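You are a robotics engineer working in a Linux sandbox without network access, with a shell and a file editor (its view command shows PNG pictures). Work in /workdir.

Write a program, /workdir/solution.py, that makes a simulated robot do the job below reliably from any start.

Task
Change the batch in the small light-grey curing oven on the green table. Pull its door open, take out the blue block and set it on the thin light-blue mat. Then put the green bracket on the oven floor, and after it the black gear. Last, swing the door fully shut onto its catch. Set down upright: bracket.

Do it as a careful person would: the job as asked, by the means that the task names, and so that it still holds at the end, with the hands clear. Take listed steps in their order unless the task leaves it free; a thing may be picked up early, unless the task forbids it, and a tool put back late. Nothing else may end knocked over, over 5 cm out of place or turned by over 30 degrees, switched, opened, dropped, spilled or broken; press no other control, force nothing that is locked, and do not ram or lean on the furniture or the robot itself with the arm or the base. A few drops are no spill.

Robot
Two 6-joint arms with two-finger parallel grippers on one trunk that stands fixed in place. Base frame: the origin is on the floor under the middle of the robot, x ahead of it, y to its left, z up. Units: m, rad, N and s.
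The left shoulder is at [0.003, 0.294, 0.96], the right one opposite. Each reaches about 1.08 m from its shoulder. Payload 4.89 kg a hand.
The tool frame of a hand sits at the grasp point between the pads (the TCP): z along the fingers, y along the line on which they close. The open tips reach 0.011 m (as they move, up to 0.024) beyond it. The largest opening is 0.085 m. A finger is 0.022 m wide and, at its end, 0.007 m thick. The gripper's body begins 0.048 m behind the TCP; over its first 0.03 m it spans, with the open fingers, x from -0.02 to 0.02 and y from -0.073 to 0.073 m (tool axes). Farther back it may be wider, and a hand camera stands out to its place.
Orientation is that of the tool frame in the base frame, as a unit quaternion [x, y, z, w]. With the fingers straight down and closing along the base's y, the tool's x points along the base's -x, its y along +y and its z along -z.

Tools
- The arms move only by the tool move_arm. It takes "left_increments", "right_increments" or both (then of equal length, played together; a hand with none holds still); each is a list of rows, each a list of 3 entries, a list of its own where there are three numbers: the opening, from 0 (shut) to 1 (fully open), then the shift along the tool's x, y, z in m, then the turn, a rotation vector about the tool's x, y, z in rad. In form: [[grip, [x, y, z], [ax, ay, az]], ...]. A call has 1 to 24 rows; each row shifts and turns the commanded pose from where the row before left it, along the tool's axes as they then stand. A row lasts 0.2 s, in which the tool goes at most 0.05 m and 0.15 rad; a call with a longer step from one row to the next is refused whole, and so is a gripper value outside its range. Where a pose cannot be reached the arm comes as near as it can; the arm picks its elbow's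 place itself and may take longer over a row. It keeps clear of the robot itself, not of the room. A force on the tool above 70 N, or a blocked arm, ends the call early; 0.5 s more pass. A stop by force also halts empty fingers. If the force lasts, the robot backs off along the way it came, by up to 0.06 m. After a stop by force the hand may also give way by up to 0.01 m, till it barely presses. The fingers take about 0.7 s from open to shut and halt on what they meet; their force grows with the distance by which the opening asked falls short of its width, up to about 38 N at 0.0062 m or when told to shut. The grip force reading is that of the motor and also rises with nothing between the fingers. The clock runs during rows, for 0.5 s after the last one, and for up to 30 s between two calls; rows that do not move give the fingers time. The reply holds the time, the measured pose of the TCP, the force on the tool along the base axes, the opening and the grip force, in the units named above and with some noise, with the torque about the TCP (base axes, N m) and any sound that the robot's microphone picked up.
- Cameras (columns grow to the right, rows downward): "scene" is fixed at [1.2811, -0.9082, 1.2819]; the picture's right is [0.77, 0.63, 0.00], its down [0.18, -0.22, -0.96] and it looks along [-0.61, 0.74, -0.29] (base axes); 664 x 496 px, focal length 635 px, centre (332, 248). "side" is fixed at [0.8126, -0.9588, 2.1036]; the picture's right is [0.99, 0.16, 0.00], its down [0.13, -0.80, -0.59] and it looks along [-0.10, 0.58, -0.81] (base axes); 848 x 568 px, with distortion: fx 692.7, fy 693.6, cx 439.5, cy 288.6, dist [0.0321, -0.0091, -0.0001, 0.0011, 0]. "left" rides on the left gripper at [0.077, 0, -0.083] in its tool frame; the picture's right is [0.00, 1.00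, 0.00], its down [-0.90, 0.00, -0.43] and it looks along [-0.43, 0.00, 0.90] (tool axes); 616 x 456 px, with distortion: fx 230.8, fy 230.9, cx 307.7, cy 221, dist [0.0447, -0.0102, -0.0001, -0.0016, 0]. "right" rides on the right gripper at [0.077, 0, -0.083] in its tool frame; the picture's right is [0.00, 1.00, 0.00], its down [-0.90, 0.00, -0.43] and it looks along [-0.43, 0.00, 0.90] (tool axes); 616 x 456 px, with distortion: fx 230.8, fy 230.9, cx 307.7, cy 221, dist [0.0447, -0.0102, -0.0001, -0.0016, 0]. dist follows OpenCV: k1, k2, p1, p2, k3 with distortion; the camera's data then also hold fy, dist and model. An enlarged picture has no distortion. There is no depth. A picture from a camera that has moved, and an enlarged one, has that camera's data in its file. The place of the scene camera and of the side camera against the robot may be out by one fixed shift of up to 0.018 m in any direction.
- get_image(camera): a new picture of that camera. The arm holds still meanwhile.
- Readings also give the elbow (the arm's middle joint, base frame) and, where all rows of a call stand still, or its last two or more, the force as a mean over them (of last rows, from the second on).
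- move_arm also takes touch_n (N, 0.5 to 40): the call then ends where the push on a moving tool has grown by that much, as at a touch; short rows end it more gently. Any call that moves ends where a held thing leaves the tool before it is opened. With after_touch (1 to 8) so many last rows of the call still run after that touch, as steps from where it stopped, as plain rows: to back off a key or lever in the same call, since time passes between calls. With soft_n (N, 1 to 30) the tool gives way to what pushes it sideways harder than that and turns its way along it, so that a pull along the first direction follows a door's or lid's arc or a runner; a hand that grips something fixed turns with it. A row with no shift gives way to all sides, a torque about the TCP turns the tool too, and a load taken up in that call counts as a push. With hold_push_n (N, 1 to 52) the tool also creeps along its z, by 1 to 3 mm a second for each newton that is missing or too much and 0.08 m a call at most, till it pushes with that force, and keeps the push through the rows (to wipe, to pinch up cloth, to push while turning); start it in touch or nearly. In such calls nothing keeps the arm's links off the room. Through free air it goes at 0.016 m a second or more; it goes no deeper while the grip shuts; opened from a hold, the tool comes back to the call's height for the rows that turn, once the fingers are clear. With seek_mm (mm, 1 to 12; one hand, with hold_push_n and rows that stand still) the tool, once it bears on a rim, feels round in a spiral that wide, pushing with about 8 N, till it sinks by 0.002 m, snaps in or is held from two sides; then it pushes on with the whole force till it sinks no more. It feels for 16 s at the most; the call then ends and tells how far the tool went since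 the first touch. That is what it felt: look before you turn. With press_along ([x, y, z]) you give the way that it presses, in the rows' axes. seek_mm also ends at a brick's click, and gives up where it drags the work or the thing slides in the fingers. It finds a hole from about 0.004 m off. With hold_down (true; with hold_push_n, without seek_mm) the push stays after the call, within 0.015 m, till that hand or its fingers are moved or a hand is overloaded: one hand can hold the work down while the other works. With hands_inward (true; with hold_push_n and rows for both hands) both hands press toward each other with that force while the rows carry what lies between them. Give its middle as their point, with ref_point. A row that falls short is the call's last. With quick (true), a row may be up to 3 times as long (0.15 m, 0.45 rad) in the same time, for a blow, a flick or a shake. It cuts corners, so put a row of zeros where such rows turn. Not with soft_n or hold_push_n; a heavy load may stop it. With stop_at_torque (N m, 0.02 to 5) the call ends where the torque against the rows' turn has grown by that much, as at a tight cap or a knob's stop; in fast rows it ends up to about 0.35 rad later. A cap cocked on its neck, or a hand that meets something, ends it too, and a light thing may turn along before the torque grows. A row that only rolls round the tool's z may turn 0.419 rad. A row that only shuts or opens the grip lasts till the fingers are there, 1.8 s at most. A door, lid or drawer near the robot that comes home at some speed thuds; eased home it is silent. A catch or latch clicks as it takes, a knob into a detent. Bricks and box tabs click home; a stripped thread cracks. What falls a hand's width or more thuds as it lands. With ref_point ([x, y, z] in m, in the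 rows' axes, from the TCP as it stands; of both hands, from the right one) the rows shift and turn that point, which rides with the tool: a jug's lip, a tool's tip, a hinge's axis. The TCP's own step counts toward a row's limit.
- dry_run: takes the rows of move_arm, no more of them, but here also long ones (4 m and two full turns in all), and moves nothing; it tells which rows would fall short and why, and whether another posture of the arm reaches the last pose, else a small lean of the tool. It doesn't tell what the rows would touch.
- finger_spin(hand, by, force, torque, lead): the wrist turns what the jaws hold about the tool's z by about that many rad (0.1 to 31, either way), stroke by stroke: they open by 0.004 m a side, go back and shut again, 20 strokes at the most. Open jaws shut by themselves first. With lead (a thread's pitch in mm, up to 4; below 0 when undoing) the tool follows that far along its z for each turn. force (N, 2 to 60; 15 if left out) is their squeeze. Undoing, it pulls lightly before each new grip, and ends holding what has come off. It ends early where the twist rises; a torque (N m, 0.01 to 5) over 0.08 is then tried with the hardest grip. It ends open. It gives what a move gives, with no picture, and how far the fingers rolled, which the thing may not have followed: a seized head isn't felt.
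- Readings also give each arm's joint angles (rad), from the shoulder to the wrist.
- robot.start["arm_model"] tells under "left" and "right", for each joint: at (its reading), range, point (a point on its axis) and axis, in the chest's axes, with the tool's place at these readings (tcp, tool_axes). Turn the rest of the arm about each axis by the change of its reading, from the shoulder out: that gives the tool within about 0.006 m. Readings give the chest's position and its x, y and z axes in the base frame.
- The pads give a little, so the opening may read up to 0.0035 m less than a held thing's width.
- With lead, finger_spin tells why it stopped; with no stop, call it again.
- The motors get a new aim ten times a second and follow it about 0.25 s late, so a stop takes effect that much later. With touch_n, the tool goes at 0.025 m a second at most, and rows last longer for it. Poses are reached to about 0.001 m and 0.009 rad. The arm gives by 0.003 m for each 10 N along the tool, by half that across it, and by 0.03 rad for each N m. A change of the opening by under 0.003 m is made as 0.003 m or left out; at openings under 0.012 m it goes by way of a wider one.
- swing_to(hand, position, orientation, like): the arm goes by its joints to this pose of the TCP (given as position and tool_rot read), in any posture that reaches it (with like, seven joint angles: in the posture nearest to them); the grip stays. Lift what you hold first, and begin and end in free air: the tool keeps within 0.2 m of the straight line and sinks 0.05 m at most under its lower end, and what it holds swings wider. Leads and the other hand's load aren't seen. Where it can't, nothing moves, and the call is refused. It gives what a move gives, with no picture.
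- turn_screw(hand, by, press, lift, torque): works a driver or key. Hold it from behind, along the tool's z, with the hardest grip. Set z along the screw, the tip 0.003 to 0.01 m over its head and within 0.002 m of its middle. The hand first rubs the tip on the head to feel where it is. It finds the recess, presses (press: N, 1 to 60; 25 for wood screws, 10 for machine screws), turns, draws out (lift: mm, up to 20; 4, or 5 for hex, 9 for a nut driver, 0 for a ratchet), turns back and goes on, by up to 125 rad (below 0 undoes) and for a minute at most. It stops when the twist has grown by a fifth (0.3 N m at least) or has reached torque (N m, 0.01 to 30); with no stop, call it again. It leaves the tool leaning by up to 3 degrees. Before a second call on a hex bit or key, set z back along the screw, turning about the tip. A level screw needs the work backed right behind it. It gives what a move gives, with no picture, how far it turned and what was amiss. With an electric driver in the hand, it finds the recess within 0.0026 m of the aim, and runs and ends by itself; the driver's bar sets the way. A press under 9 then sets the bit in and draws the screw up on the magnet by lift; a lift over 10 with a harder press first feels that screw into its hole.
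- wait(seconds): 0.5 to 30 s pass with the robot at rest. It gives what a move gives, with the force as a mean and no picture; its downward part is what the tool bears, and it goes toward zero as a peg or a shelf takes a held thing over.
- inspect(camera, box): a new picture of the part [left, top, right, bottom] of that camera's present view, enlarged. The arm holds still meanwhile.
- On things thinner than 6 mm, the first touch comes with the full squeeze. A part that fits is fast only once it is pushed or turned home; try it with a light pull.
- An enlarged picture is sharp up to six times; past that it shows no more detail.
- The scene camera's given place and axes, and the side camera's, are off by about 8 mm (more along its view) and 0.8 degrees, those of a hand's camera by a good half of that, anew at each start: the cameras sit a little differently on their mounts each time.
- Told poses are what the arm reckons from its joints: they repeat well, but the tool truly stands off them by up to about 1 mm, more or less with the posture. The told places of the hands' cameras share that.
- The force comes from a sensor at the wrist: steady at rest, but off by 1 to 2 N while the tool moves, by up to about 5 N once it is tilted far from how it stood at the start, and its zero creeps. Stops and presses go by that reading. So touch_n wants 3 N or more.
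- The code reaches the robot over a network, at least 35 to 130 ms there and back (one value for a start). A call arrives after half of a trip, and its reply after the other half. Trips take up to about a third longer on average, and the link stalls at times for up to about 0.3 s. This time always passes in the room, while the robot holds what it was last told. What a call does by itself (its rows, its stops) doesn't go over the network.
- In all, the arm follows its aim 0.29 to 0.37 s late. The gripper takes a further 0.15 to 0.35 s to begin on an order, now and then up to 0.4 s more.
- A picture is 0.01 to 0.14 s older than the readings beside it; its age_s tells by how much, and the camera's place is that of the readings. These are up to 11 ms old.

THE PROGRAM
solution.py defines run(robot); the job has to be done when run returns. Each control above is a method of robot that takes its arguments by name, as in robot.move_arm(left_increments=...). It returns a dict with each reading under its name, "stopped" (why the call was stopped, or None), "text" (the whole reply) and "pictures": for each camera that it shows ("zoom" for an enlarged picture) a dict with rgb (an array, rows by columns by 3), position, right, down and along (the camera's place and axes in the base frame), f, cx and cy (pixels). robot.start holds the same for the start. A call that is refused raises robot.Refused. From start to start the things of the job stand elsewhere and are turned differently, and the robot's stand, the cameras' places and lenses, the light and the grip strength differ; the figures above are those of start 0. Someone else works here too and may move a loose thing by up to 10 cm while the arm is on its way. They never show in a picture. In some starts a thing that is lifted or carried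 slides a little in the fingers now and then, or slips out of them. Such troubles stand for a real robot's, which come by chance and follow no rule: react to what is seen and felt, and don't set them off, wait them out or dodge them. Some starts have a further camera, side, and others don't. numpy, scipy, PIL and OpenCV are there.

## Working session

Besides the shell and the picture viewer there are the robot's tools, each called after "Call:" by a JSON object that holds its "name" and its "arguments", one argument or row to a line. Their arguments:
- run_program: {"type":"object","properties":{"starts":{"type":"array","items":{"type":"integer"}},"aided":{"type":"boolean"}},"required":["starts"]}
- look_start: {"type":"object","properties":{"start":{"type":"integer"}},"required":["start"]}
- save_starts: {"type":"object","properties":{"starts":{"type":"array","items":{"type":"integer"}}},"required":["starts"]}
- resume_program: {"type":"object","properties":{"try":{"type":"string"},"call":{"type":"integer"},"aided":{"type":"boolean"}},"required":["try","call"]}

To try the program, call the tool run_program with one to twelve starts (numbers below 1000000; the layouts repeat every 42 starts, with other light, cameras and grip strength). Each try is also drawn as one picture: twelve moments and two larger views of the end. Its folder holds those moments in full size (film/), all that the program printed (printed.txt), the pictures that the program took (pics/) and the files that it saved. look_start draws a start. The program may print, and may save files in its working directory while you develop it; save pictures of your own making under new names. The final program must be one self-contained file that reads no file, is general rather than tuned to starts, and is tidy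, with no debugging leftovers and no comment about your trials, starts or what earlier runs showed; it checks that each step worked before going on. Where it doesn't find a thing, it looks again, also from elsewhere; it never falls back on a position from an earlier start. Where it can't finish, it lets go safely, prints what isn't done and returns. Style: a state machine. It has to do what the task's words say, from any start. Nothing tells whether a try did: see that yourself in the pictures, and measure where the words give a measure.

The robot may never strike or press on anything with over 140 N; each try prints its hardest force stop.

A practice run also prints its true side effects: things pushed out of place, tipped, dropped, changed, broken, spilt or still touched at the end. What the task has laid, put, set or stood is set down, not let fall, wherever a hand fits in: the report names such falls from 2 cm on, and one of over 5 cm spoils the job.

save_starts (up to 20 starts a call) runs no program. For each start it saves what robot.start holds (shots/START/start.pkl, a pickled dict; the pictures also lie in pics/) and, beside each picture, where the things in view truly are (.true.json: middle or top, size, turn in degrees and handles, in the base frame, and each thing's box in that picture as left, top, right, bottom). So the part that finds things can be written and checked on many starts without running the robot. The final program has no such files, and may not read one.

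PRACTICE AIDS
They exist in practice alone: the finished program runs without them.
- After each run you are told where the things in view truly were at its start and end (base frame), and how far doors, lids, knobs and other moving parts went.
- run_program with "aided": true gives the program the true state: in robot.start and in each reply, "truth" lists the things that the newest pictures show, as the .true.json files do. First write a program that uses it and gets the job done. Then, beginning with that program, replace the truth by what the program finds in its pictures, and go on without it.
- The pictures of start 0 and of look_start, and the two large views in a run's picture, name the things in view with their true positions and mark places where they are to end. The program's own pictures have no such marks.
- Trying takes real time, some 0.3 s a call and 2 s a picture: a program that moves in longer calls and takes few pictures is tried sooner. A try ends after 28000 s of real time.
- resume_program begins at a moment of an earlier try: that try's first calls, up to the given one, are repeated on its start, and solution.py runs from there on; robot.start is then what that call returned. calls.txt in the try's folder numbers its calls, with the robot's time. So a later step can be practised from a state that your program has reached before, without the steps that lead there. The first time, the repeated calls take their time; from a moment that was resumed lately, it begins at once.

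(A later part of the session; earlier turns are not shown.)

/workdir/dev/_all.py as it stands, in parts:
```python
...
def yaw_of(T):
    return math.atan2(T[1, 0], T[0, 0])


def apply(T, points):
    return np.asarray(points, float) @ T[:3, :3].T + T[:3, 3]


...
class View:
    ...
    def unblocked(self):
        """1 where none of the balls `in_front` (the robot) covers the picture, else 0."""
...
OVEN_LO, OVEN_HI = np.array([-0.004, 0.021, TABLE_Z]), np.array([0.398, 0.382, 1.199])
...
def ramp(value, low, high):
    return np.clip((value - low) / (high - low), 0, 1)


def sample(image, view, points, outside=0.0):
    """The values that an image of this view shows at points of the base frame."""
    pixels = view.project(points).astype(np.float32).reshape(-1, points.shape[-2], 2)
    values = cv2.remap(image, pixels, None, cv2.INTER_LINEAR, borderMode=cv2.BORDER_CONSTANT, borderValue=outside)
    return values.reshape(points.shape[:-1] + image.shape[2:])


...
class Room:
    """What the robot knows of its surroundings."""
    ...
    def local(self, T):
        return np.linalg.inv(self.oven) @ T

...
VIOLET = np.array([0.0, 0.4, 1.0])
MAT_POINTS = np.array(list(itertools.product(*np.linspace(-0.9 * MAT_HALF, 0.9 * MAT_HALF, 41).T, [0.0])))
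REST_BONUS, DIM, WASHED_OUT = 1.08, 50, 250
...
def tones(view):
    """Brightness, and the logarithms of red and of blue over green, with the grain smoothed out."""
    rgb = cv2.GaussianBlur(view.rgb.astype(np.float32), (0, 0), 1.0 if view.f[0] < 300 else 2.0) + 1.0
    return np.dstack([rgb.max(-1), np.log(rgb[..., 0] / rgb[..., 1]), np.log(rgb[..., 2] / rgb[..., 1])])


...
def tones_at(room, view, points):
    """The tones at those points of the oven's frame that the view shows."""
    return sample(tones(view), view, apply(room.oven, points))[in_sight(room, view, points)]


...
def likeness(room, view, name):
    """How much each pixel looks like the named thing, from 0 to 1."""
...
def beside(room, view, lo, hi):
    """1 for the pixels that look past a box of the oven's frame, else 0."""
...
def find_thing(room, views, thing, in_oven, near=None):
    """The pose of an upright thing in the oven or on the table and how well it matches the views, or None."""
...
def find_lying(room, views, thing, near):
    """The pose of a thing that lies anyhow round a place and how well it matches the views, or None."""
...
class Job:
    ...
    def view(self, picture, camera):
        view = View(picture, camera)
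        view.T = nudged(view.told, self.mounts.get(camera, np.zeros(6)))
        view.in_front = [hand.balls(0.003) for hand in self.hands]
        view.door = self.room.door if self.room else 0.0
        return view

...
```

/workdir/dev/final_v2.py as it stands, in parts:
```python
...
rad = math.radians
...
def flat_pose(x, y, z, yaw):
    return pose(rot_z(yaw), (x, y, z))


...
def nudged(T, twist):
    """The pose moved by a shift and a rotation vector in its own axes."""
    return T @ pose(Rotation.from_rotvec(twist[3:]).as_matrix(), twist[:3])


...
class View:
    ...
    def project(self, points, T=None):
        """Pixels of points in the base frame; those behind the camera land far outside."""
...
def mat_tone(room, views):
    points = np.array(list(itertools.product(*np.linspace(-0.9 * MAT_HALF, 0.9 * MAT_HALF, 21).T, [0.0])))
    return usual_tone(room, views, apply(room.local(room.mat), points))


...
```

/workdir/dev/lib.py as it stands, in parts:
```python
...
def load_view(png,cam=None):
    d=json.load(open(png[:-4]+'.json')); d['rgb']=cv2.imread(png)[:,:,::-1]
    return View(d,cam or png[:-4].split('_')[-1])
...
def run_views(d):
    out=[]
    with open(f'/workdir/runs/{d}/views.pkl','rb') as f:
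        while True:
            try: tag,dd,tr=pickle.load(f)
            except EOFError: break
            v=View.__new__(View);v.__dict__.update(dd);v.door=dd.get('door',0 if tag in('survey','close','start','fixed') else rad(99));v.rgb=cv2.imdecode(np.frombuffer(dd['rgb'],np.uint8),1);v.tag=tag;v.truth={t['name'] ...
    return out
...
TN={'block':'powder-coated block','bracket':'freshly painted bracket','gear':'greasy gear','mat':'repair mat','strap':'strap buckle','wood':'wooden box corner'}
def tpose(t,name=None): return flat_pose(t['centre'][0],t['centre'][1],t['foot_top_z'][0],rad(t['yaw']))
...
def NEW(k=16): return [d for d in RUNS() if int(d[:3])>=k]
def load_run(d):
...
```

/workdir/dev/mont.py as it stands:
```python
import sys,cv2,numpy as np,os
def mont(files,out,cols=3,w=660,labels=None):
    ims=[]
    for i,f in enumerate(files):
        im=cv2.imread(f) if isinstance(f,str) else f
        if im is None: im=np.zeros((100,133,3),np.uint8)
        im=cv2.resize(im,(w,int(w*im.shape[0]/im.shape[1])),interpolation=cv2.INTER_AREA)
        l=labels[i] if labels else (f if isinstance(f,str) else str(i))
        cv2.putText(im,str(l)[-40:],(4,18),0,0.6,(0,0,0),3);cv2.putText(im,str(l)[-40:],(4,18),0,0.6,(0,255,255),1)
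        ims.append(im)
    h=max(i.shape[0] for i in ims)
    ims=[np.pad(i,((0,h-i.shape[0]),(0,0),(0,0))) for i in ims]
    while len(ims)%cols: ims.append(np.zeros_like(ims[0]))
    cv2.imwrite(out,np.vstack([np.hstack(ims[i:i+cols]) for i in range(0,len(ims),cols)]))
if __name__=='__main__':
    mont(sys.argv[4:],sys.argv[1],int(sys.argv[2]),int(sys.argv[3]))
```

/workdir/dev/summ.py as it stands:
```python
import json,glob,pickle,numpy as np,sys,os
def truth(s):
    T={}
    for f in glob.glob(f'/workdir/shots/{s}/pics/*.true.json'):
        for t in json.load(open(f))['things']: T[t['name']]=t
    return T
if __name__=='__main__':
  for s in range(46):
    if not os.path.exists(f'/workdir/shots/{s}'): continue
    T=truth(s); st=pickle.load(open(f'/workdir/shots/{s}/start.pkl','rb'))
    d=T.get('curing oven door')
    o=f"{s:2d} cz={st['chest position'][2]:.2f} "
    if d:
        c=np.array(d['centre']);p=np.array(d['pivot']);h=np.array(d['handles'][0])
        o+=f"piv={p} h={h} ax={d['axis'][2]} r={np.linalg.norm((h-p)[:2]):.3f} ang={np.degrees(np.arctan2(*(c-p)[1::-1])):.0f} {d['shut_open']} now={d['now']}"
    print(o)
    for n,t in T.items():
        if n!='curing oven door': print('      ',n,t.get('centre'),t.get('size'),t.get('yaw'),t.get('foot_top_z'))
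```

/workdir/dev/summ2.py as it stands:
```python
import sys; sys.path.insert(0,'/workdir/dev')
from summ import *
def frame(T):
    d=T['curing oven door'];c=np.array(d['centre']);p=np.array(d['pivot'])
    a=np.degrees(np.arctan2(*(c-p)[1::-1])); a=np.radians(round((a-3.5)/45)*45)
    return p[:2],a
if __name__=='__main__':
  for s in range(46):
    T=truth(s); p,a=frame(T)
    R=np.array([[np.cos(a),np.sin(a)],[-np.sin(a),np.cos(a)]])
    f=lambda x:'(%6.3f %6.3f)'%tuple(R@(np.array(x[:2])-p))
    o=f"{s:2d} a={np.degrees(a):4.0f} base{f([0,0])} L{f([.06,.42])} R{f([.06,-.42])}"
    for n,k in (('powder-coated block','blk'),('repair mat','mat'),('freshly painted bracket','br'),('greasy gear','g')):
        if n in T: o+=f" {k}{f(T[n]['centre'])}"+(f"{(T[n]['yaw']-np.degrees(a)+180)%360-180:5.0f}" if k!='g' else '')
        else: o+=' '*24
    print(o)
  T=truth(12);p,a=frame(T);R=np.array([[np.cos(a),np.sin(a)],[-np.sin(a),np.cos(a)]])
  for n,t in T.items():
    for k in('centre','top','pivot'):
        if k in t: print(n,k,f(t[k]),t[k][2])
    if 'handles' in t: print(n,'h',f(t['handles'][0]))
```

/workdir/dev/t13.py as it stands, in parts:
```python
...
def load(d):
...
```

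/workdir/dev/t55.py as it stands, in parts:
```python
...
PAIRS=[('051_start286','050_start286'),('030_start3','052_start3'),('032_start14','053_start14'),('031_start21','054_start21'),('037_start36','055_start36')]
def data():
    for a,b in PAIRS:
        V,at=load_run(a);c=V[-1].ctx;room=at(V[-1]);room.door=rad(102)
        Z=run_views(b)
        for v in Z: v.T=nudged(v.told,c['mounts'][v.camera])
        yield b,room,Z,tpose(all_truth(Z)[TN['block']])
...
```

View /workdir/dev/m1.png

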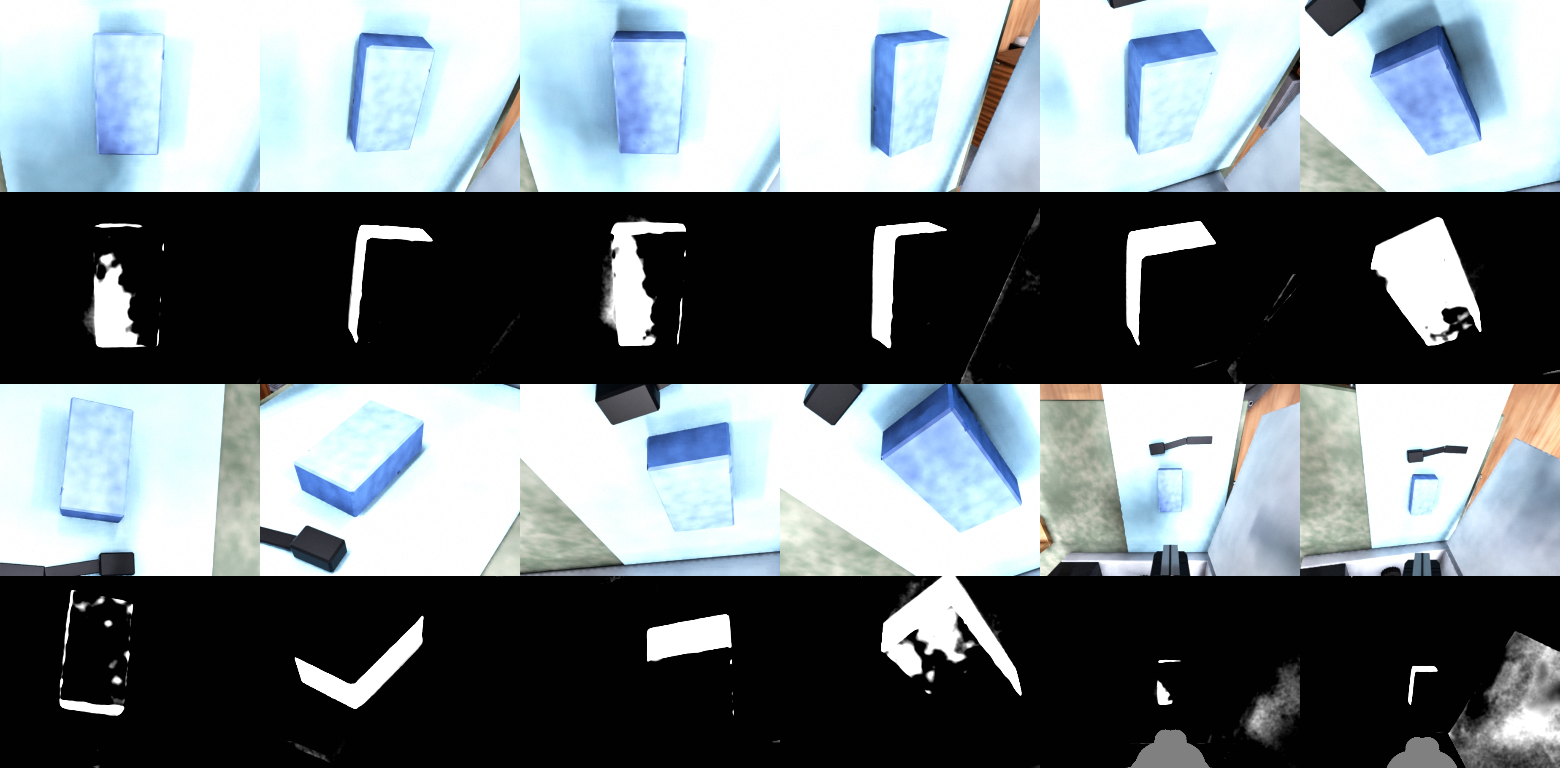

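```bash
cd /workdir/dev; cat > t61.py <<'E'
from lib import *
np.set_printoptions(suppress=True)
def lin(x): x=x/255.;return np.where(x<=0.04045,x/12.92,((x+0.055)/1.055)**2.4)
for d in sys.argv[1:]:
    V=run_views(d);print(d);k=0
    for a,b in zip(V,V[1:]):
        if b.f[0]>a.f[0]*1.2 and a.f[0]<300 and np.allclose(a.told[:3,3],b.told[:3,3],atol=2e-3):
            u,w=np.meshgrid(np.arange(10,b.size[0]-10,6),np.arange(10,b.size[1]-10,6))
            P=apply(b.told,np.dstack([(u-b.c[0])/b.f[0],(w-b.c[1])/b.f[1],np.ones(u.shape)])*0.3)
            a.T=a.told;A=sample(cv2.GaussianBlur(a.rgb,(0,0),1).astype(np.float32),a,P)[...,1];B=cv2.GaussianBlur(b.rgb,(0,0),3)[w,u,1].astype(float)
            ok=(A>12)&(A<235)&(B>12)&(B<235)
            k+=1
            if k<int(os.environ.get('N',22)): print('  ',b.ctx['n'],b.tag,'f',round(b.f[0]),'gain %.2f'%np.median(lin(B[ok])/lin(A[ok])) if ok.sum()>10 else '-','zoom mean',b.rgb.mean().round(),'lin %.2f'%lin(b.rgb).mean(),'pct',np.percentile(b.rgb[...,1],[1,50,99]),'plain mean',a.rgb.mean().round(),np.percentile(a.rgb[...,1],[1,50,99]))
E
python3 t61.py 050_start286 056_start286 052_start3 056_start3; cat ../runs/056_start286/pics/$(ls ../runs/056_start286/pics | grep zoom.json | head -1)
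```

```text
050_start286
   6 zoom f 690 gain 0.47 zoom mean 193.0 lin 0.60 pct [ 31. 210. 255.] plain mean 154.0 [  2. 179. 255.]
   10 zoom f 732 gain 0.45 zoom mean 185.0 lin 0.57 pct [ 28. 217. 255.] plain mean 143.0 [  3. 164. 255.]
   14 zoom f 648 gain 0.51 zoom mean 180.0 lin 0.54 pct [ 15. 195. 255.] plain mean 144.0 [  3. 177. 255.]
   18 zoom f 660 gain 0.48 zoom mean 179.0 lin 0.56 pct [ 19. 211. 255.] plain mean 162.0 [  1. 191. 255.]
   22 zoom f 689 gain 0.59 zoom mean 188.0 lin 0.60 pct [ 11. 223. 255.] plain mean 139.0 [  2. 166. 255.]
   26 zoom f 625 gain 0.54 zoom mean 184.0 lin 0.57 pct [  9. 213. 255.] plain mean 145.0 [  3. 171. 255.]
056_start286
   69 check f 586 gain 3.61 zoom mean 15.0 lin 0.01 pct [  0.   6. 140.] plain mean 19.0 [  0.   4. 202.]
   76 inside f 1032 gain 1.31 zoom mean 136.0 lin 0.41 pct [  6. 139. 255.] plain mean 131.0 [  3. 148. 255.]
   80 inside f 831 gain 1.53 zoom mean 143.0 lin 0.43 pct [  7. 148. 255.] plain mean 94.0 [  2.  47. 255.]
   87 check f 743 gain 2.83 zoom mean 171.0 lin 0.56 pct [ 15. 202. 255.] plain mean 80.0 [  1.  28. 255.]
   91 check f 562 gain 2.34 zoom mean 162.0 lin 0.50 pct [ 12. 181. 255.] plain mean 73.0 [  0.  21. 255.]
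   116 inside f 924 gain 1.65 zoom mean 152.0 lin 0.50 pct [  5. 185. 255.] plain mean 127.0 [  2. 129. 255.]
   120 inside f 754 gain 1.79 zoom mean 155.0 lin 0.51 pct [  7. 186. 255.] plain mean 89.0 [  2.  55. 255.]
   143 close f 732 gain 1.21 zoom mean 231.0 lin 0.83 pct [149. 253. 255.] plain mean 135.0 [  2. 155. 255.]
   147 close f 762 gain 0.95 zoom mean 236.0 lin 0.87 pct [106. 254. 255.] plain mean 138.0 [  3. 158. 255.]
   151 round f 704 gain 1.39 zoom mean 230.0 lin 0.82 pct [114. 253. 255.] plain mean 132.0 [  2. 159. 255.]
   155 round f 653 gain 1.06 zoom mean 226.0 lin 0.82 pct [ 43. 254. 255.] plain mean 157.0 [  2. 183. 255.]
   159 round f 669 gain 1.15 zoom mean 229.0 lin 0.82 pct [ 81. 254. 255.] plain mean 144.0 [  2. 175. 255.]
   163 round f 638 gain 1.22 zoom mean 211.0 lin 0.73 pct [ 50. 253. 255.] plain mean 144.0 [  2. 174. 255.]
   186 inside f 907 gain 3.31 zoom mean 96.0 lin 0.28 pct [  3.  42. 255.] plain mean 118.0 [  3. 113. 255.]
   190 inside f 808 gain 2.86 zoom mean 85.0 lin 0.23 pct [  4.  37. 255.] plain mean 93.0 [  2.  45. 255.]
   237 close f 732 gain 0.96 zoom mean 200.0 lin 0.65 pct [ 84. 243. 255.] plain mean 155.0 [  3. 183. 255.]
   241 close f 768 gain 1.26 zoom mean 228.0 lin 0.80 pct [121. 253. 255.] plain mean 146.0 [  3. 173. 255.]
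   245 round f 691 gain 1.04 zoom mean 216.0 lin 0.74 pct [118. 253. 255.] plain mean 151.0 [  3. 180. 255.]
   249 round f 668 gain 1.31 zoom mean 216.0 lin 0.73 pct [ 65. 231. 255.] plain mean 144.0 [  2. 180. 255.]
   253 round f 753 gain 1.24 zoom mean 209.0 lin 0.68 pct [ 72. 219. 255.] plain mean 138.0 [  2. 169. 255.]
   257 round f 666 gain 2.50 zoom mean 244.0 lin 0.93 pct [ 55. 255. 255.] plain mean 153.0 [  2. 193. 255.]
052_start3
   6 zoom f 686 gain 0.65 zoom mean 189.0 lin 0.55 pct [ 17. 206. 234.] plain mean 150.0 [  3. 171. 255.]
   10 zoom f 724 gain 0.64 zoom mean 188.0 lin 0.57 pct [ 14. 212. 239.] plain mean 162.0 [  2. 180. 255.]
   14 zoom f 642 gain 1.08 zoom mean 212.0 lin 0.71 pct [ 18. 237. 255.] plain mean 143.0 [  3. 163. 232.]
   18 zoom f 670 gain 0.62 zoom mean 167.0 lin 0.47 pct [ 11. 204. 232.] plain mean 152.0 [  2. 171. 251.]
   22 zoom f 830 gain 0.80 zoom mean 174.0 lin 0.51 pct [  8. 209. 245.] plain mean 137.0 [  2. 149. 255.]
   26 zoom f 631 gain 0.36 zoom mean 166.0 lin 0.44 pct [ 11. 196. 221.] plain mean 158.0 [  3. 185. 255.]
056_start3
   81 check f 673 gain 0.97 zoom mean 134.0 lin 0.34 pct [  6. 149. 243.] plain mean 116.0 [  2. 134. 255.]
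   100 check f 920 gain 1.06 zoom mean 128.0 lin 0.30 pct [  4. 145. 238.] plain mean 104.0 [  2.  90. 254.]
   113 inside f 908 gain 0.96 zoom mean 116.0 lin 0.28 pct [  2. 137. 236.] plain mean 120.0 [  3. 128. 255.]
   117 inside f 711 gain 1.01 zoom mean 142.0 lin 0.37 pct [  5. 161. 242.] plain mean 83.0 [  1.  46. 252.]
   140 close f 673 gain 1.01 zoom mean 226.0 lin 0.80 pct [ 32. 247. 255.] plain mean 153.0 [  3. 174. 255.]
   144 close f 709 gain 0.92 zoom mean 216.0 lin 0.75 pct [ 27. 242. 255.] plain mean 166.0 [  3. 186. 255.]
   198 close f 673 gain 0.96 zoom mean 218.0 lin 0.75 pct [ 38. 239. 255.] plain mean 158.0 [  4. 182. 255.]
   202 close f 709 gain 0.81 zoom mean 226.0 lin 0.81 pct [ 27. 254. 255.] plain mean 170.0 [  3. 199. 255.]
   206 close f 670 gain 1.08 zoom mean 197.0 lin 0.61 pct [ 49. 226. 252.] plain mean 146.0 [  2. 175. 255.]
   210 close f 709 gain 1.13 zoom mean 193.0 lin 0.61 pct [ 39. 243. 255.] plain mean 159.0 [  2. 183. 255.]
   239 inside f 623 gain 1.43 zoom mean 56.0 lin 0.12 pct [  2.  26. 243.] plain mean 68.0 [  1.  32. 226.]
   243 inside f 487 gain 0.97 zoom mean 55.0 lin 0.11 pct [  1.  22. 228.] plain mean 54.0 [  1.  31. 226.]
   247 inside f 562 gain 0.95 zoom mean 55.0 lin 0.11 pct [  1.  26. 225.] plain mean 80.0 [  2.  41. 254.]
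   263 close f 678 gain 0.99 zoom mean 211.0 lin 0.70 pct [ 34. 230. 253.] plain mean 139.0 [  2. 150. 254.]
   267 close f 700 gain 1.00 zoom mean 217.0 lin 0.76 pct [ 32. 252. 255.] plain mean 153.0 [  2. 178. 255.]
   277 close f 674 gain 0.93 zoom mean 221.0 lin 0.77 pct [ 37. 245. 255.] plain mean 149.0 [  3. 165. 255.]
{"position": [0.7911, -0.4751, 1.1062], "right": [0.2658, -0.964, -0.0036], "down": [-0.8188, -0.2239, -0.5288], "along": [0.5089, 0.1435, -0.8487], "f": 586.2, "cx": 267.0, "cy": 78.4, "age_s": 0.051}
```

```bash
cd /workdir; cat > solution.py <<'E'
import numpy as np, cv2, time
def lin(x): x=x/255.;return np.where(x<=0.04045,x/12.92,((x+0.055)/1.055)**2.4)
def run(robot):
    side="right"
    def boxes(cam):
        g=robot.get_image(camera=cam)["pictures"][cam]["rgb"].astype(np.float32).mean(-1)
        b=cv2.blur(g,(60,45))[40:-40,50:-50]
        out=[]
        for k in (b.argmax(),np.abs(b-22).argmin()):
            y,x=np.unravel_index(k,b.shape);out.append([int(x+50-30),int(y+40-22),int(x+50+30),int(y+40+22)])
        return g,out
    G={c:boxes(c) for c in ("right","left","scene")}
    def z(cam,k):
        g,bs=G[cam];b=bs[k]
        r=robot.inspect(camera=cam,box=b)["pictures"]["zoom"]["rgb"]
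        print(cam,["bright","dark"][k],"plain %.0f zoom %.0f"%(g[b[1]:b[3],b[0]:b[2]].mean(),r.mean()))
    for cam,k in [("right",1),("right",0),("right",0),("right",0),("right",1),("left",0),("left",1),("left",1),("left",0),("scene",0),("scene",1),("scene",0),("right",0)]: z(cam,k)
    robot.wait(seconds=20); z("right",0); z("right",1)
E
cp solution.py dev/exp_zoom_a.py
```

```text
(no output)
```

Call:
{"name": "run_program", "arguments": {
  "starts": [286],
  "aided": true
}}

```text
start 286: the program ran to its end; ended at 21 s after 19 calls; force stops 0; side effects: none; picture: runs/057_start286/film.png
truly, at the start (base frame, m): curing oven door middle [0.679, -0.432, 1.049], turned to 0.0 degrees (shut 0.0, open 105.0); powder-coated block middle [0.836, -0.472, 0.952], turned 116.0 degrees; repair mat middle [0.49, -0.388, 0.901], turned 90.0 degrees; freshly painted bracket middle [0.424, -0.568, 0.93], turned 156.0 degrees; floor of the curing oven top [0.83, -0.44, 0.94], turned -90.0 degrees; greasy gear middle [0.402, -0.845, 0.92], turned 120.0 degrees; curing oven dial middle [0.68, -0.63, 1.03], turned to -0.0 degrees (shut 0.0, open 270.0); strap buckle middle [0.422, -0.373, 0.909], turned 98.0 degrees; wooden box corner middle [0.62, -0.773, 0.935], turned -90.0 degrees; assembly table left top drawer middle [0.56, -0.58, 0.786], slid to 0.0 (shut 0.0, open 0.383)
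truly, at the end (base frame, m): curing oven door middle [0.679, -0.432, 1.049], turned to 0.0 degrees (shut 0.0, open 105.0); powder-coated block middle [0.836, -0.472, 0.952], turned 116.0 degrees; repair mat middle [0.49, -0.388, 0.901], turned 90.0 degrees; freshly painted bracket middle [0.424, -0.568, 0.93], turned 156.0 degrees; floor of the curing oven top [0.83, -0.44, 0.94], turned -90.0 degrees; greasy gear middle [0.402, -0.845, 0.92], turned 120.0 degrees; curing oven dial middle [0.68, -0.63, 1.03], turned to -0.0 degrees (shut 0.0, open 270.0); strap buckle middle [0.422, -0.373, 0.909], turned 98.0 degrees; wooden box corner middle [0.62, -0.773, 0.935], turned -90.0 degrees; assembly table left top drawer middle [0.56, -0.58, 0.786], slid to 0.0 (shut 0.0, open 0.383)
truly, parts that move: curing oven door turns from 0 (shut) to 105 (open) degrees: 0 at the start, 0 to 0 on the way, 0 at the end; curing oven dial turns from 0 (shut) to 270 (open) degrees: -0 at the start, -0 to -0 on the way, -0 at the end; assembly table left top drawer slides from 0 (shut) to 383 (open) mm: 0 at the start, 0 to 0 on the way, 0 at the end
right dark plain 22 zoom 46
right bright plain 255 zoom 254
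right bright plain 255 zoom 254
right bright plain 255 zoom 254
right dark plain 22 zoom 31
left bright plain 251 zoom 238
left dark plain 22 zoom 22
left dark plain 22 zoom 24
left bright plain 251 zoom 231
scene bright plain 237 zoom 203
scene dark plain 21 zoom 26
scene bright plain 237 zoom 203
right bright plain 255 zoom 254
right bright plain 255 zoom 254
right dark plain 22 zoom 30
```

```bash
cd /workdir; sed -i 's/in \[("right",1),("right",0),("right",0),("right",0),("right",1),("left",0),("left",1),("left",1),("left",0),("scene",0),("scene",1),("scene",0),("right",0)\]/in [("right",0),("right",1),("right",1),("right",1),("right",0),("left",1),("left",0),("left",0),("left",1),("scene",1),("scene",0),("scene",1),("right",0)]/' solution.py; diff solution.py dev/exp_zoom_a.py | wc -l
```

```text
4
```

Call:
{"name": "run_program", "arguments": {
  "starts": [286],
  "aided": true
}}

```text
start 286: the program ran to its end; ended at 22 s after 19 calls; force stops 0; side effects: none; picture: runs/058_start286/film.png
truly, at the start (base frame, m): curing oven door middle [0.679, -0.432, 1.049], turned to 0.0 degrees (shut 0.0, open 105.0); powder-coated block middle [0.836, -0.472, 0.952], turned 116.0 degrees; repair mat middle [0.49, -0.388, 0.901], turned 90.0 degrees; freshly painted bracket middle [0.424, -0.568, 0.93], turned 156.0 degrees; floor of the curing oven top [0.83, -0.44, 0.94], turned -90.0 degrees; greasy gear middle [0.402, -0.845, 0.92], turned 120.0 degrees; curing oven dial middle [0.68, -0.63, 1.03], turned to -0.0 degrees (shut 0.0, open 270.0); strap buckle middle [0.422, -0.373, 0.909], turned 98.0 degrees; wooden box corner middle [0.62, -0.773, 0.935], turned -90.0 degrees; assembly table left top drawer middle [0.56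, -0.58, 0.786], slid to 0.0 (shut 0.0, open 0.383)
truly, at the end (base frame, m): curing oven door middle [0.679, -0.432, 1.049], turned to 0.0 degrees (shut 0.0, open 105.0); powder-coated block middle [0.836, -0.472, 0.952], turned 116.0 degrees; repair mat middle [0.49, -0.388, 0.901], turned 90.0 degrees; freshly painted bracket middle [0.424, -0.568, 0.93], turned 156.0 degrees; floor of the curing oven top [0.83, -0.44, 0.94], turned -90.0 degrees; greasy gear middle [0.402, -0.845, 0.92], turned 120.0 degrees; curing oven dial middle [0.68, -0.63, 1.03], turned to -0.0 degrees (shut 0.0, open 270.0); strap buckle middle [0.422, -0.373, 0.909], turned 98.0 degrees; wooden box corner middle [0.62, -0.773, 0.935], turned -90.0 degrees; assembly table left top drawer middle [0.56, -0.58, 0.786], slid to 0.0 (shut 0.0, open 0.383)
truly, parts that move: curing oven door turns from 0 (shut) to 105 (open) degrees: 0 at the start, 0 to 0 on the way, 0 at the end; curing oven dial turns from 0 (shut) to 270 (open) degrees: -0 at the start, -0 to -0 on the way, -0 at the end; assembly table left top drawer slides from 0 (shut) to 383 (open) mm: 0 at the start, 0 to 0 on the way, 0 at the end
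right bright plain 255 zoom 241
right dark plain 22 zoom 17
right dark plain 22 zoom 28
right dark plain 22 zoom 23
right bright plain 255 zoom 254
left dark plain 22 zoom 19
left bright plain 251 zoom 220
left bright plain 251 zoom 235
left dark plain 22 zoom 18
scene dark plain 22 zoom 22
scene bright plain 237 zoom 194
scene dark plain 22 zoom 22
right bright plain 255 zoom 254
right bright plain 255 zoom 254
right dark plain 22 zoom 24
```

```bash
cd /workdir; cp dev/final_v2.py solution.py
```

```text
(no output)
```

```bash
cd /workdir/dev; cat > t62.py <<'E'
from lib import *
import re,_all,copy
_all.debug_fits=lambda *a:None
from t55 import data
G=[]
def pack(v):
    v=copy.copy(v);v.ctx=None;v.truth=None;v.rgb=cv2.imencode('.png',v.rgb)[1];return v
def add(name,kind,room,vs,T):
    r=dict(oven=room.oven,mat=room.mat,tone=room.tone,door=vs[0].door,mat_tone=room.mat_tone)
    G.append((name,kind,r,[pack(v) for v in vs],T))
import importlib.util
sp=importlib.util.spec_from_file_location('old','/workdir/dev/final_v2.py');old=importlib.util.module_from_spec(sp);sp.loader.exec_module(old)
MT={}
for d in NEW(20):
    if int(d[:3]) in (50,52,53,54,55): continue
    try: V,at=load_run(d);room=at(V[-1]);mt=old.mat_tone(room,[v for v in V if v.tag=='survey'])
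    except Exception as e: continue
    MT[d]=mt
    W=[]
    for a,b in zip(V,V[1:]+[None]):
        if a.f[0]>300: continue
        if a.tag=='dim': a.tag=b.tag
        W.append(a)
    groups=[]
    for v in W:
        cap={'close':2,'round':4,'search':4,'survey':5}.get(v.tag,0)
        if groups and groups[-1][0].tag==v.tag and len(groups[-1])<cap and v.ctx['n']-groups[-1][-1].ctx['n']<7: groups[-1].append(v)
        else: groups.append([v])
    cnt=collections.Counter()
    for g in groups:
        tag=g[0].tag
        if len(g)<2 or tag not in('close','round','search','survey'): continue
        room=at(g[0]);room.mat_tone=mt
        ts=[v.truth[TN['block']] for v in g if TN['block'] in v.truth]
        if tag=='survey': add(d,'none',room,g[1:],None);continue
        if not ts or ts[0]['foot_top_z'][0]>0.91 or ts[0]['tilt']>2: continue
        c=np.array(ts[0]['centre'])
        if tag!='search' and not all(np.linalg.norm(v.project(c)-v.c)<200 for v in g): continue
        if tag!='search' and np.linalg.norm(g[0].ctx['things']['block'][:2,3]-c[:2])>0.12: continue
        cnt[tag]+=1
        if cnt[tag]<=(6 if '286' in d else 2): add(d,tag,room,g,tpose(ts[0]))
V,at=load_run('051_start286');room=at(V[-1]);room.door=rad(102);room.mat_tone=MT['051_start286'];c=V[-1].ctx
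ref=[v for v in V if v.tag=='round'][0]
B=[(apply(np.linalg.inv(ref.told),m),r) for m,r in ref.in_front];B=[(m[np.linalg.norm(m,axis=1)<0.2],r[np.linalg.norm(m,axis=1)<0.2]) for m,r in B]
def lv(n):
    v=load_view(f'/workdir/runs/049_start286/pics/{n}_right.png','right');v.T=nudged(v.told,c['mounts']['right']);v.door=room.door;v.in_front=[(apply(v.told,m),r) for m,r in B];return v
Tt=flat_pose(0.485,-0.369,0.903,rad(165))
for g in ([170,174,177,180],[216,219,222,225],[234,237,241,244],[279,282,285,288],[337,340,343,346],[399,402,405,408]): add('049_286','round',room,[lv(n) for n in g],Tt)
add('049_286','close',room,[lv(164),lv(167)],Tt)
for g in ([203,206,209,212],[266,269,272,276]): add('049_286','search',room,[lv(n) for n in g],Tt)
from t55 import PAIRS
for (a,_),(b,room,Z,T) in zip(PAIRS,data()):
    room.mat_tone=MT[a];P=[v for v in Z if v.tag!='zoom'];add(b,'close',room,P[:2],T);add(b,'round',room,P[2:],T)
pickle.dump(G,open('groups.pkl','wb'))
print(collections.Counter(g[1] for g in G))
E
timeout 570 python3 t62.py; ls -la groups.pkl
```

```text
Counter({'none': 55, 'close': 41, 'round': 35, 'search': 10})
-rw-r--r-- 1 agent agent 197652265 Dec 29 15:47 groups.pkl
```

```bash
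cd /workdir/dev; cat > t63.py <<'E'
from lib import *
import _all,importlib.util,copy,time
_all.debug_fits=lambda *a:None
np.set_printoptions(suppress=True)
sp=importlib.util.spec_from_file_location('old','/workdir/dev/final_v2.py');old=importlib.util.module_from_spec(sp);sp.loader.exec_module(old)
G=pickle.load(open('groups.pkl','rb'))
def unpack(g):
    name,kind,r,vs,T=g
    room=Room(r['oven']);room.__dict__.update(r);out=[]
    for v in vs:
        v=copy.copy(v);v.rgb=cv2.imdecode(v.rgb,1);out.append(v)
    return name,kind,room,out,T
def variant(lo=0.035,hi=0.075,drop=0.0,neutral=True,gmin=0,cap=0.04):
    def ev(room,view,thing,in_oven):
        tone, mat = tones(view), tones_at(room, view, apply(room.local(room.mat), MAT_POINTS))
        usual = np.median(np.append(mat[:, 0], room.tone[0]))
        mat = mat[(mat[:, 0] > 0.6 * usual) & (mat[:, 0] < WASHED_OUT)]
        violet = tone @ VIOLET - (min(np.percentile(mat @ VIOLET, 30), cap) if len(mat) > 30 else 0.01)
        clipped=tone[...,0]>253
        b=likeness(room,view,'block')
        g=ramp(violet+drop*clipped,lo,hi)*np.maximum(b,ramp(tone[...,0]/usual,0.6,0.75))
        w=beside(room,view,OVEN_LO,OVEN_HI)>0
        e=2*np.where(w,g,b)-0.999
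        if neutral: e=np.where(w&clipped&(view.rgb[...,1]>gmin),np.maximum(e,0),e)
        return (e*view.unblocked()*(tone[...,0]>3.5)).astype(np.float32)
    return ev
VAR={'old':old.evidence_of,'A':variant(neutral=False),'N':variant(),'Nd':variant(drop=0.02),'Ng':variant(drop=0.02,gmin=235),'Nc':variant(drop=0.02,cap=0.025)}
def judge(f,T,th):
    if f is None: return '     -    '
    if T is None: return '      %4.2f'%f[1]
    d=1000*np.linalg.norm(apply(f[0],th.middle)-apply(T,th.middle));a=abs((np.degrees(yaw_of(f[0])-yaw_of(T))+90)%180-90);bad=d>10 or a>10 or abs(f[0][2,2])<0.99
    return '%s%3.0f %5.2f'%('X' if bad else ' ',d,f[1])
if __name__=='__main__':
    kinds=sys.argv[1].split(',');names=sys.argv[2].split(',');part=sys.argv[3] if len(sys.argv)>3 else ''
    print(' '*22,*['%10s'%n for n in names])
    for g in G:
        if g[1] not in kinds or (part.startswith('-') and part[1:] in g[0]) or (not part.startswith('-') and part not in g[0]): continue
        name,kind,room,vs,T=unpack(g);row=[]
        for n in names:
            _all.evidence_of=VAR[n] if n!='src' else evidence_of
            f=find_lying(room,vs,room.block,T) if kind=='round' else find_thing(room,vs,room.block,False,T if kind=='close' else None)
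            row.append(judge(f,T,room.block))
        print('%-15s %-6s'%(name,kind),*row,flush=True)
E
(timeout 570 python3 t63.py round old,A,N,Nd,Ng,Nc 286 > o1.txt 2>&1 &) ; timeout 570 python3 t63.py close,search old,A,N,Nd,Ng,Nc; sleep 60; cat o1.txt
```

```text
                              old          A          N         Nd         Ng         Nc
030_start1      close     2  0.97    2  0.97    2  0.97    2  0.97    2  0.97    2  0.97
030_start1      close     3  0.96    3  0.96    3  0.96    3  0.96    3  0.96    3  0.96
030_start2      close     2  0.99    2  1.00    1  1.00    1  1.00    1  1.00    1  1.00
030_start2      close     3  0.95    3  0.97    3  0.98    3  0.98    3  0.98    3  0.98
030_start3      close     3  0.59    2  0.49    2  0.98    2  0.98    2  0.51    2  0.98
030_start3      search    2  0.97    2  0.96    2  0.98    2  0.98    2  0.98    2  0.98
031_start1      close     2  0.99    2  0.99    2  0.99    2  0.99    2  0.99    2  0.99
031_start1      close     2  0.96    2  0.98    2  0.98    2  0.98    2  0.98    2  0.98
031_start14     close     1  0.85    1  0.93    1  0.93    1  0.93    1  0.93    1  0.93
031_start14     close     1  0.82    1  0.91    1  0.92    1  0.92    1  0.92    1  0.92
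031_start21     close     2  0.81    0  0.99    0  0.99    0  0.99    0  0.99    0  0.99
031_start21     close     2  0.96    0  0.98    0  0.98    0  0.98    0  0.98    0  0.98
031_start5      close     0  0.98    0  0.99    0  0.99    0  0.99    0  0.99    0  0.99
031_start5      close     3  0.96    3  0.97    3  0.97    3  0.97    3  0.97    3  0.97
032_start14     close     1  0.98    1  0.99    1  0.99    1  0.99    1  0.99    1  0.99
032_start14     close     0  0.89    2  0.85    2  0.98    2  0.98    2  0.98    2  0.98
032_start3      close     3  0.87    2  0.65    2  0.93    2  0.96    2  0.91    2  0.96
032_start3      close     2  0.73    1  0.36    1  0.90    1  0.94    1  0.77    1  0.94
032_start4      close     1  1.00    1  0.99    1  0.99    1  0.99    1  0.99    1  0.99
032_start4      close     2  0.99    1  0.99    1  0.99    1  0.99    1  0.99    1  0.99
037_start36     close     2  0.69    1  0.59    1  0.84    1  0.89    1  0.73    1  0.89
037_start36     close     3  0.85    2  0.77    2  0.97    2  0.98    2  0.94    2  0.98
037_start38     close     2  0.99    1  0.99    1  0.99    1  0.99    1  0.99    1  0.99
037_start38     close     2  0.93    1  0.93    1  0.99    2  0.98    2  0.98    2  0.98
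037_start7      close     3  0.97    3  0.96    3  0.96    3  0.96    3  0.96    3  0.96
037_start7      close     3  0.97    3  0.96    3  0.96    3  0.96    3  0.96    3  0.96
051_start286    close  X 34  0.25 X 29  0.32    3  0.87    3  0.87    4  0.74    3  0.87
051_start286    close  X 16  0.41    2  0.41    2  0.91    2  0.92    2  0.66    2  0.92
056_start286    close     9  0.36    5  0.39    3  0.91    3  0.92    4  0.67    3  0.92
056_start286    close  X 25  0.22 X 26  0.15    1  0.79    1  0.79 X 39  0.79    1  0.79
056_start286    search    8  0.46 X 34  0.40 X392  0.00 X392  0.00 X 47  0.66 X392  0.00
056_start286    search X 67  0.46    5  0.22      -          -          -          -    
056_start286    close  X 33  0.37    9  0.43    4  0.89    4  0.89    3  0.81    3  0.88
056_start286    search X 16  0.56 X 29  0.44 X 26  0.80 X 26  0.79 X 29  0.75 X 26  0.79
056_start286    search X 37  0.35    4  0.28    3  0.81    3  0.82    4  0.57    3  0.82
056_start286    search X 27  0.46 X 33  0.39 X395  0.00 X395  0.00 X502  0.00 X395  0.00
056_start286    search X 19  0.30    4  0.42    3  0.89    3  0.89    3  0.77    3  0.89
056_start286    close  X 27  0.29 X 26  0.16    2  0.79    2  0.80 X 26  0.61    2  0.80
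056_start286    close     6  0.37      -        3  0.86    3  0.89 X 50  0.65    3  0.89
056_start286    close  X208  0.21 X 37  0.20    3  0.85    3  0.86    3  0.71    3  0.86
056_start3      close     3  0.65    2  0.64    2  0.95    2  0.97    2  0.91    2  0.97
056_start3      close     2  0.63    2  0.62    2  0.96    2  0.97    2  0.89    2  0.97
056_start3      search    1  0.99    0  0.98    1  0.98    1  0.98    1  0.98    1  0.98
049_286         close  X174  0.23 X144  0.00    5  0.78    5  0.78    6  0.77    5  0.78
049_286         search    7  0.42    8  0.29 X 18  0.59 X 18  0.60 X 36  0.56 X 18  0.60
049_286         search X 15  0.35 X 23  0.26    2  0.64    2  0.64    2  0.63    2  0.64
050_start286    close  X 98  0.38 X155  0.00 X 29  0.86 X 29  0.86 X 28  0.84 X 29  0.86
052_start3      close     3  0.99    2  0.89    2  0.98    2  0.98    2  0.98    2  0.98
053_start14     close     1  0.93    1  0.94    1  0.99    1  0.99    1  0.99    1  0.99
054_start21     close     1  0.86    1  1.00    1  1.00    1  1.00    1  1.00    1  1.00
055_start36     close     2  0.88    2  0.80    2  0.99    2  0.99    2  0.97    2  0.99
                              old          A          N         Nd         Ng         Nc
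051_start286    round     3  0.66    1  0.79    1  0.96    1  0.96    1  0.89    1  0.95
051_start286    round     3  0.61 X134  0.00    2  0.93    1  0.94    2  0.78    1  0.95
056_start286    round     2  0.65    2  0.88    2  0.98    2  0.98    1  0.93    2  0.98
056_start286    round  X122  0.37    3  0.53    2  0.91    2  0.92    2  0.79    2  0.92
056_start286    round  X155  0.59    1  0.59    1  0.93    2  0.92    2  0.86    2  0.93
056_start286    round  X160  0.60    1  0.63    2  0.95    1  0.94    2  0.91    1  0.96
056_start286    round  X157  0.64 X114  0.00    3  0.88    2  0.89    2  0.79    2  0.91
056_start286    round  X166  0.41    1  0.57    1  0.94    1  0.94    1  0.85    1  0.94
049_286         round     7  0.56    2  0.51    1  0.93    1  0.93    1  0.87    0  0.94
049_286         round     2  0.55 X130 -0.02    0  0.93    0  0.94    1  0.88    0  0.94
049_286         round  X 13  0.47 X 19  0.48 X 42  0.63 X 46  0.78 X 46  0.68 X 46  0.78
049_286         round     2  0.60    0  0.68    1  0.95    1  0.96    1  0.93    1  0.96
049_286         round     5  0.50    0  0.64    1  0.94    1  0.94    1  0.87    1  0.95
049_286         round  X154  0.46 X113 -0.02    1  0.91    1  0.91    1  0.86    0  0.92
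050_start286    round  X 12  0.59    2  0.66    1  0.96    1  0.97    1  0.82    1  0.97
```

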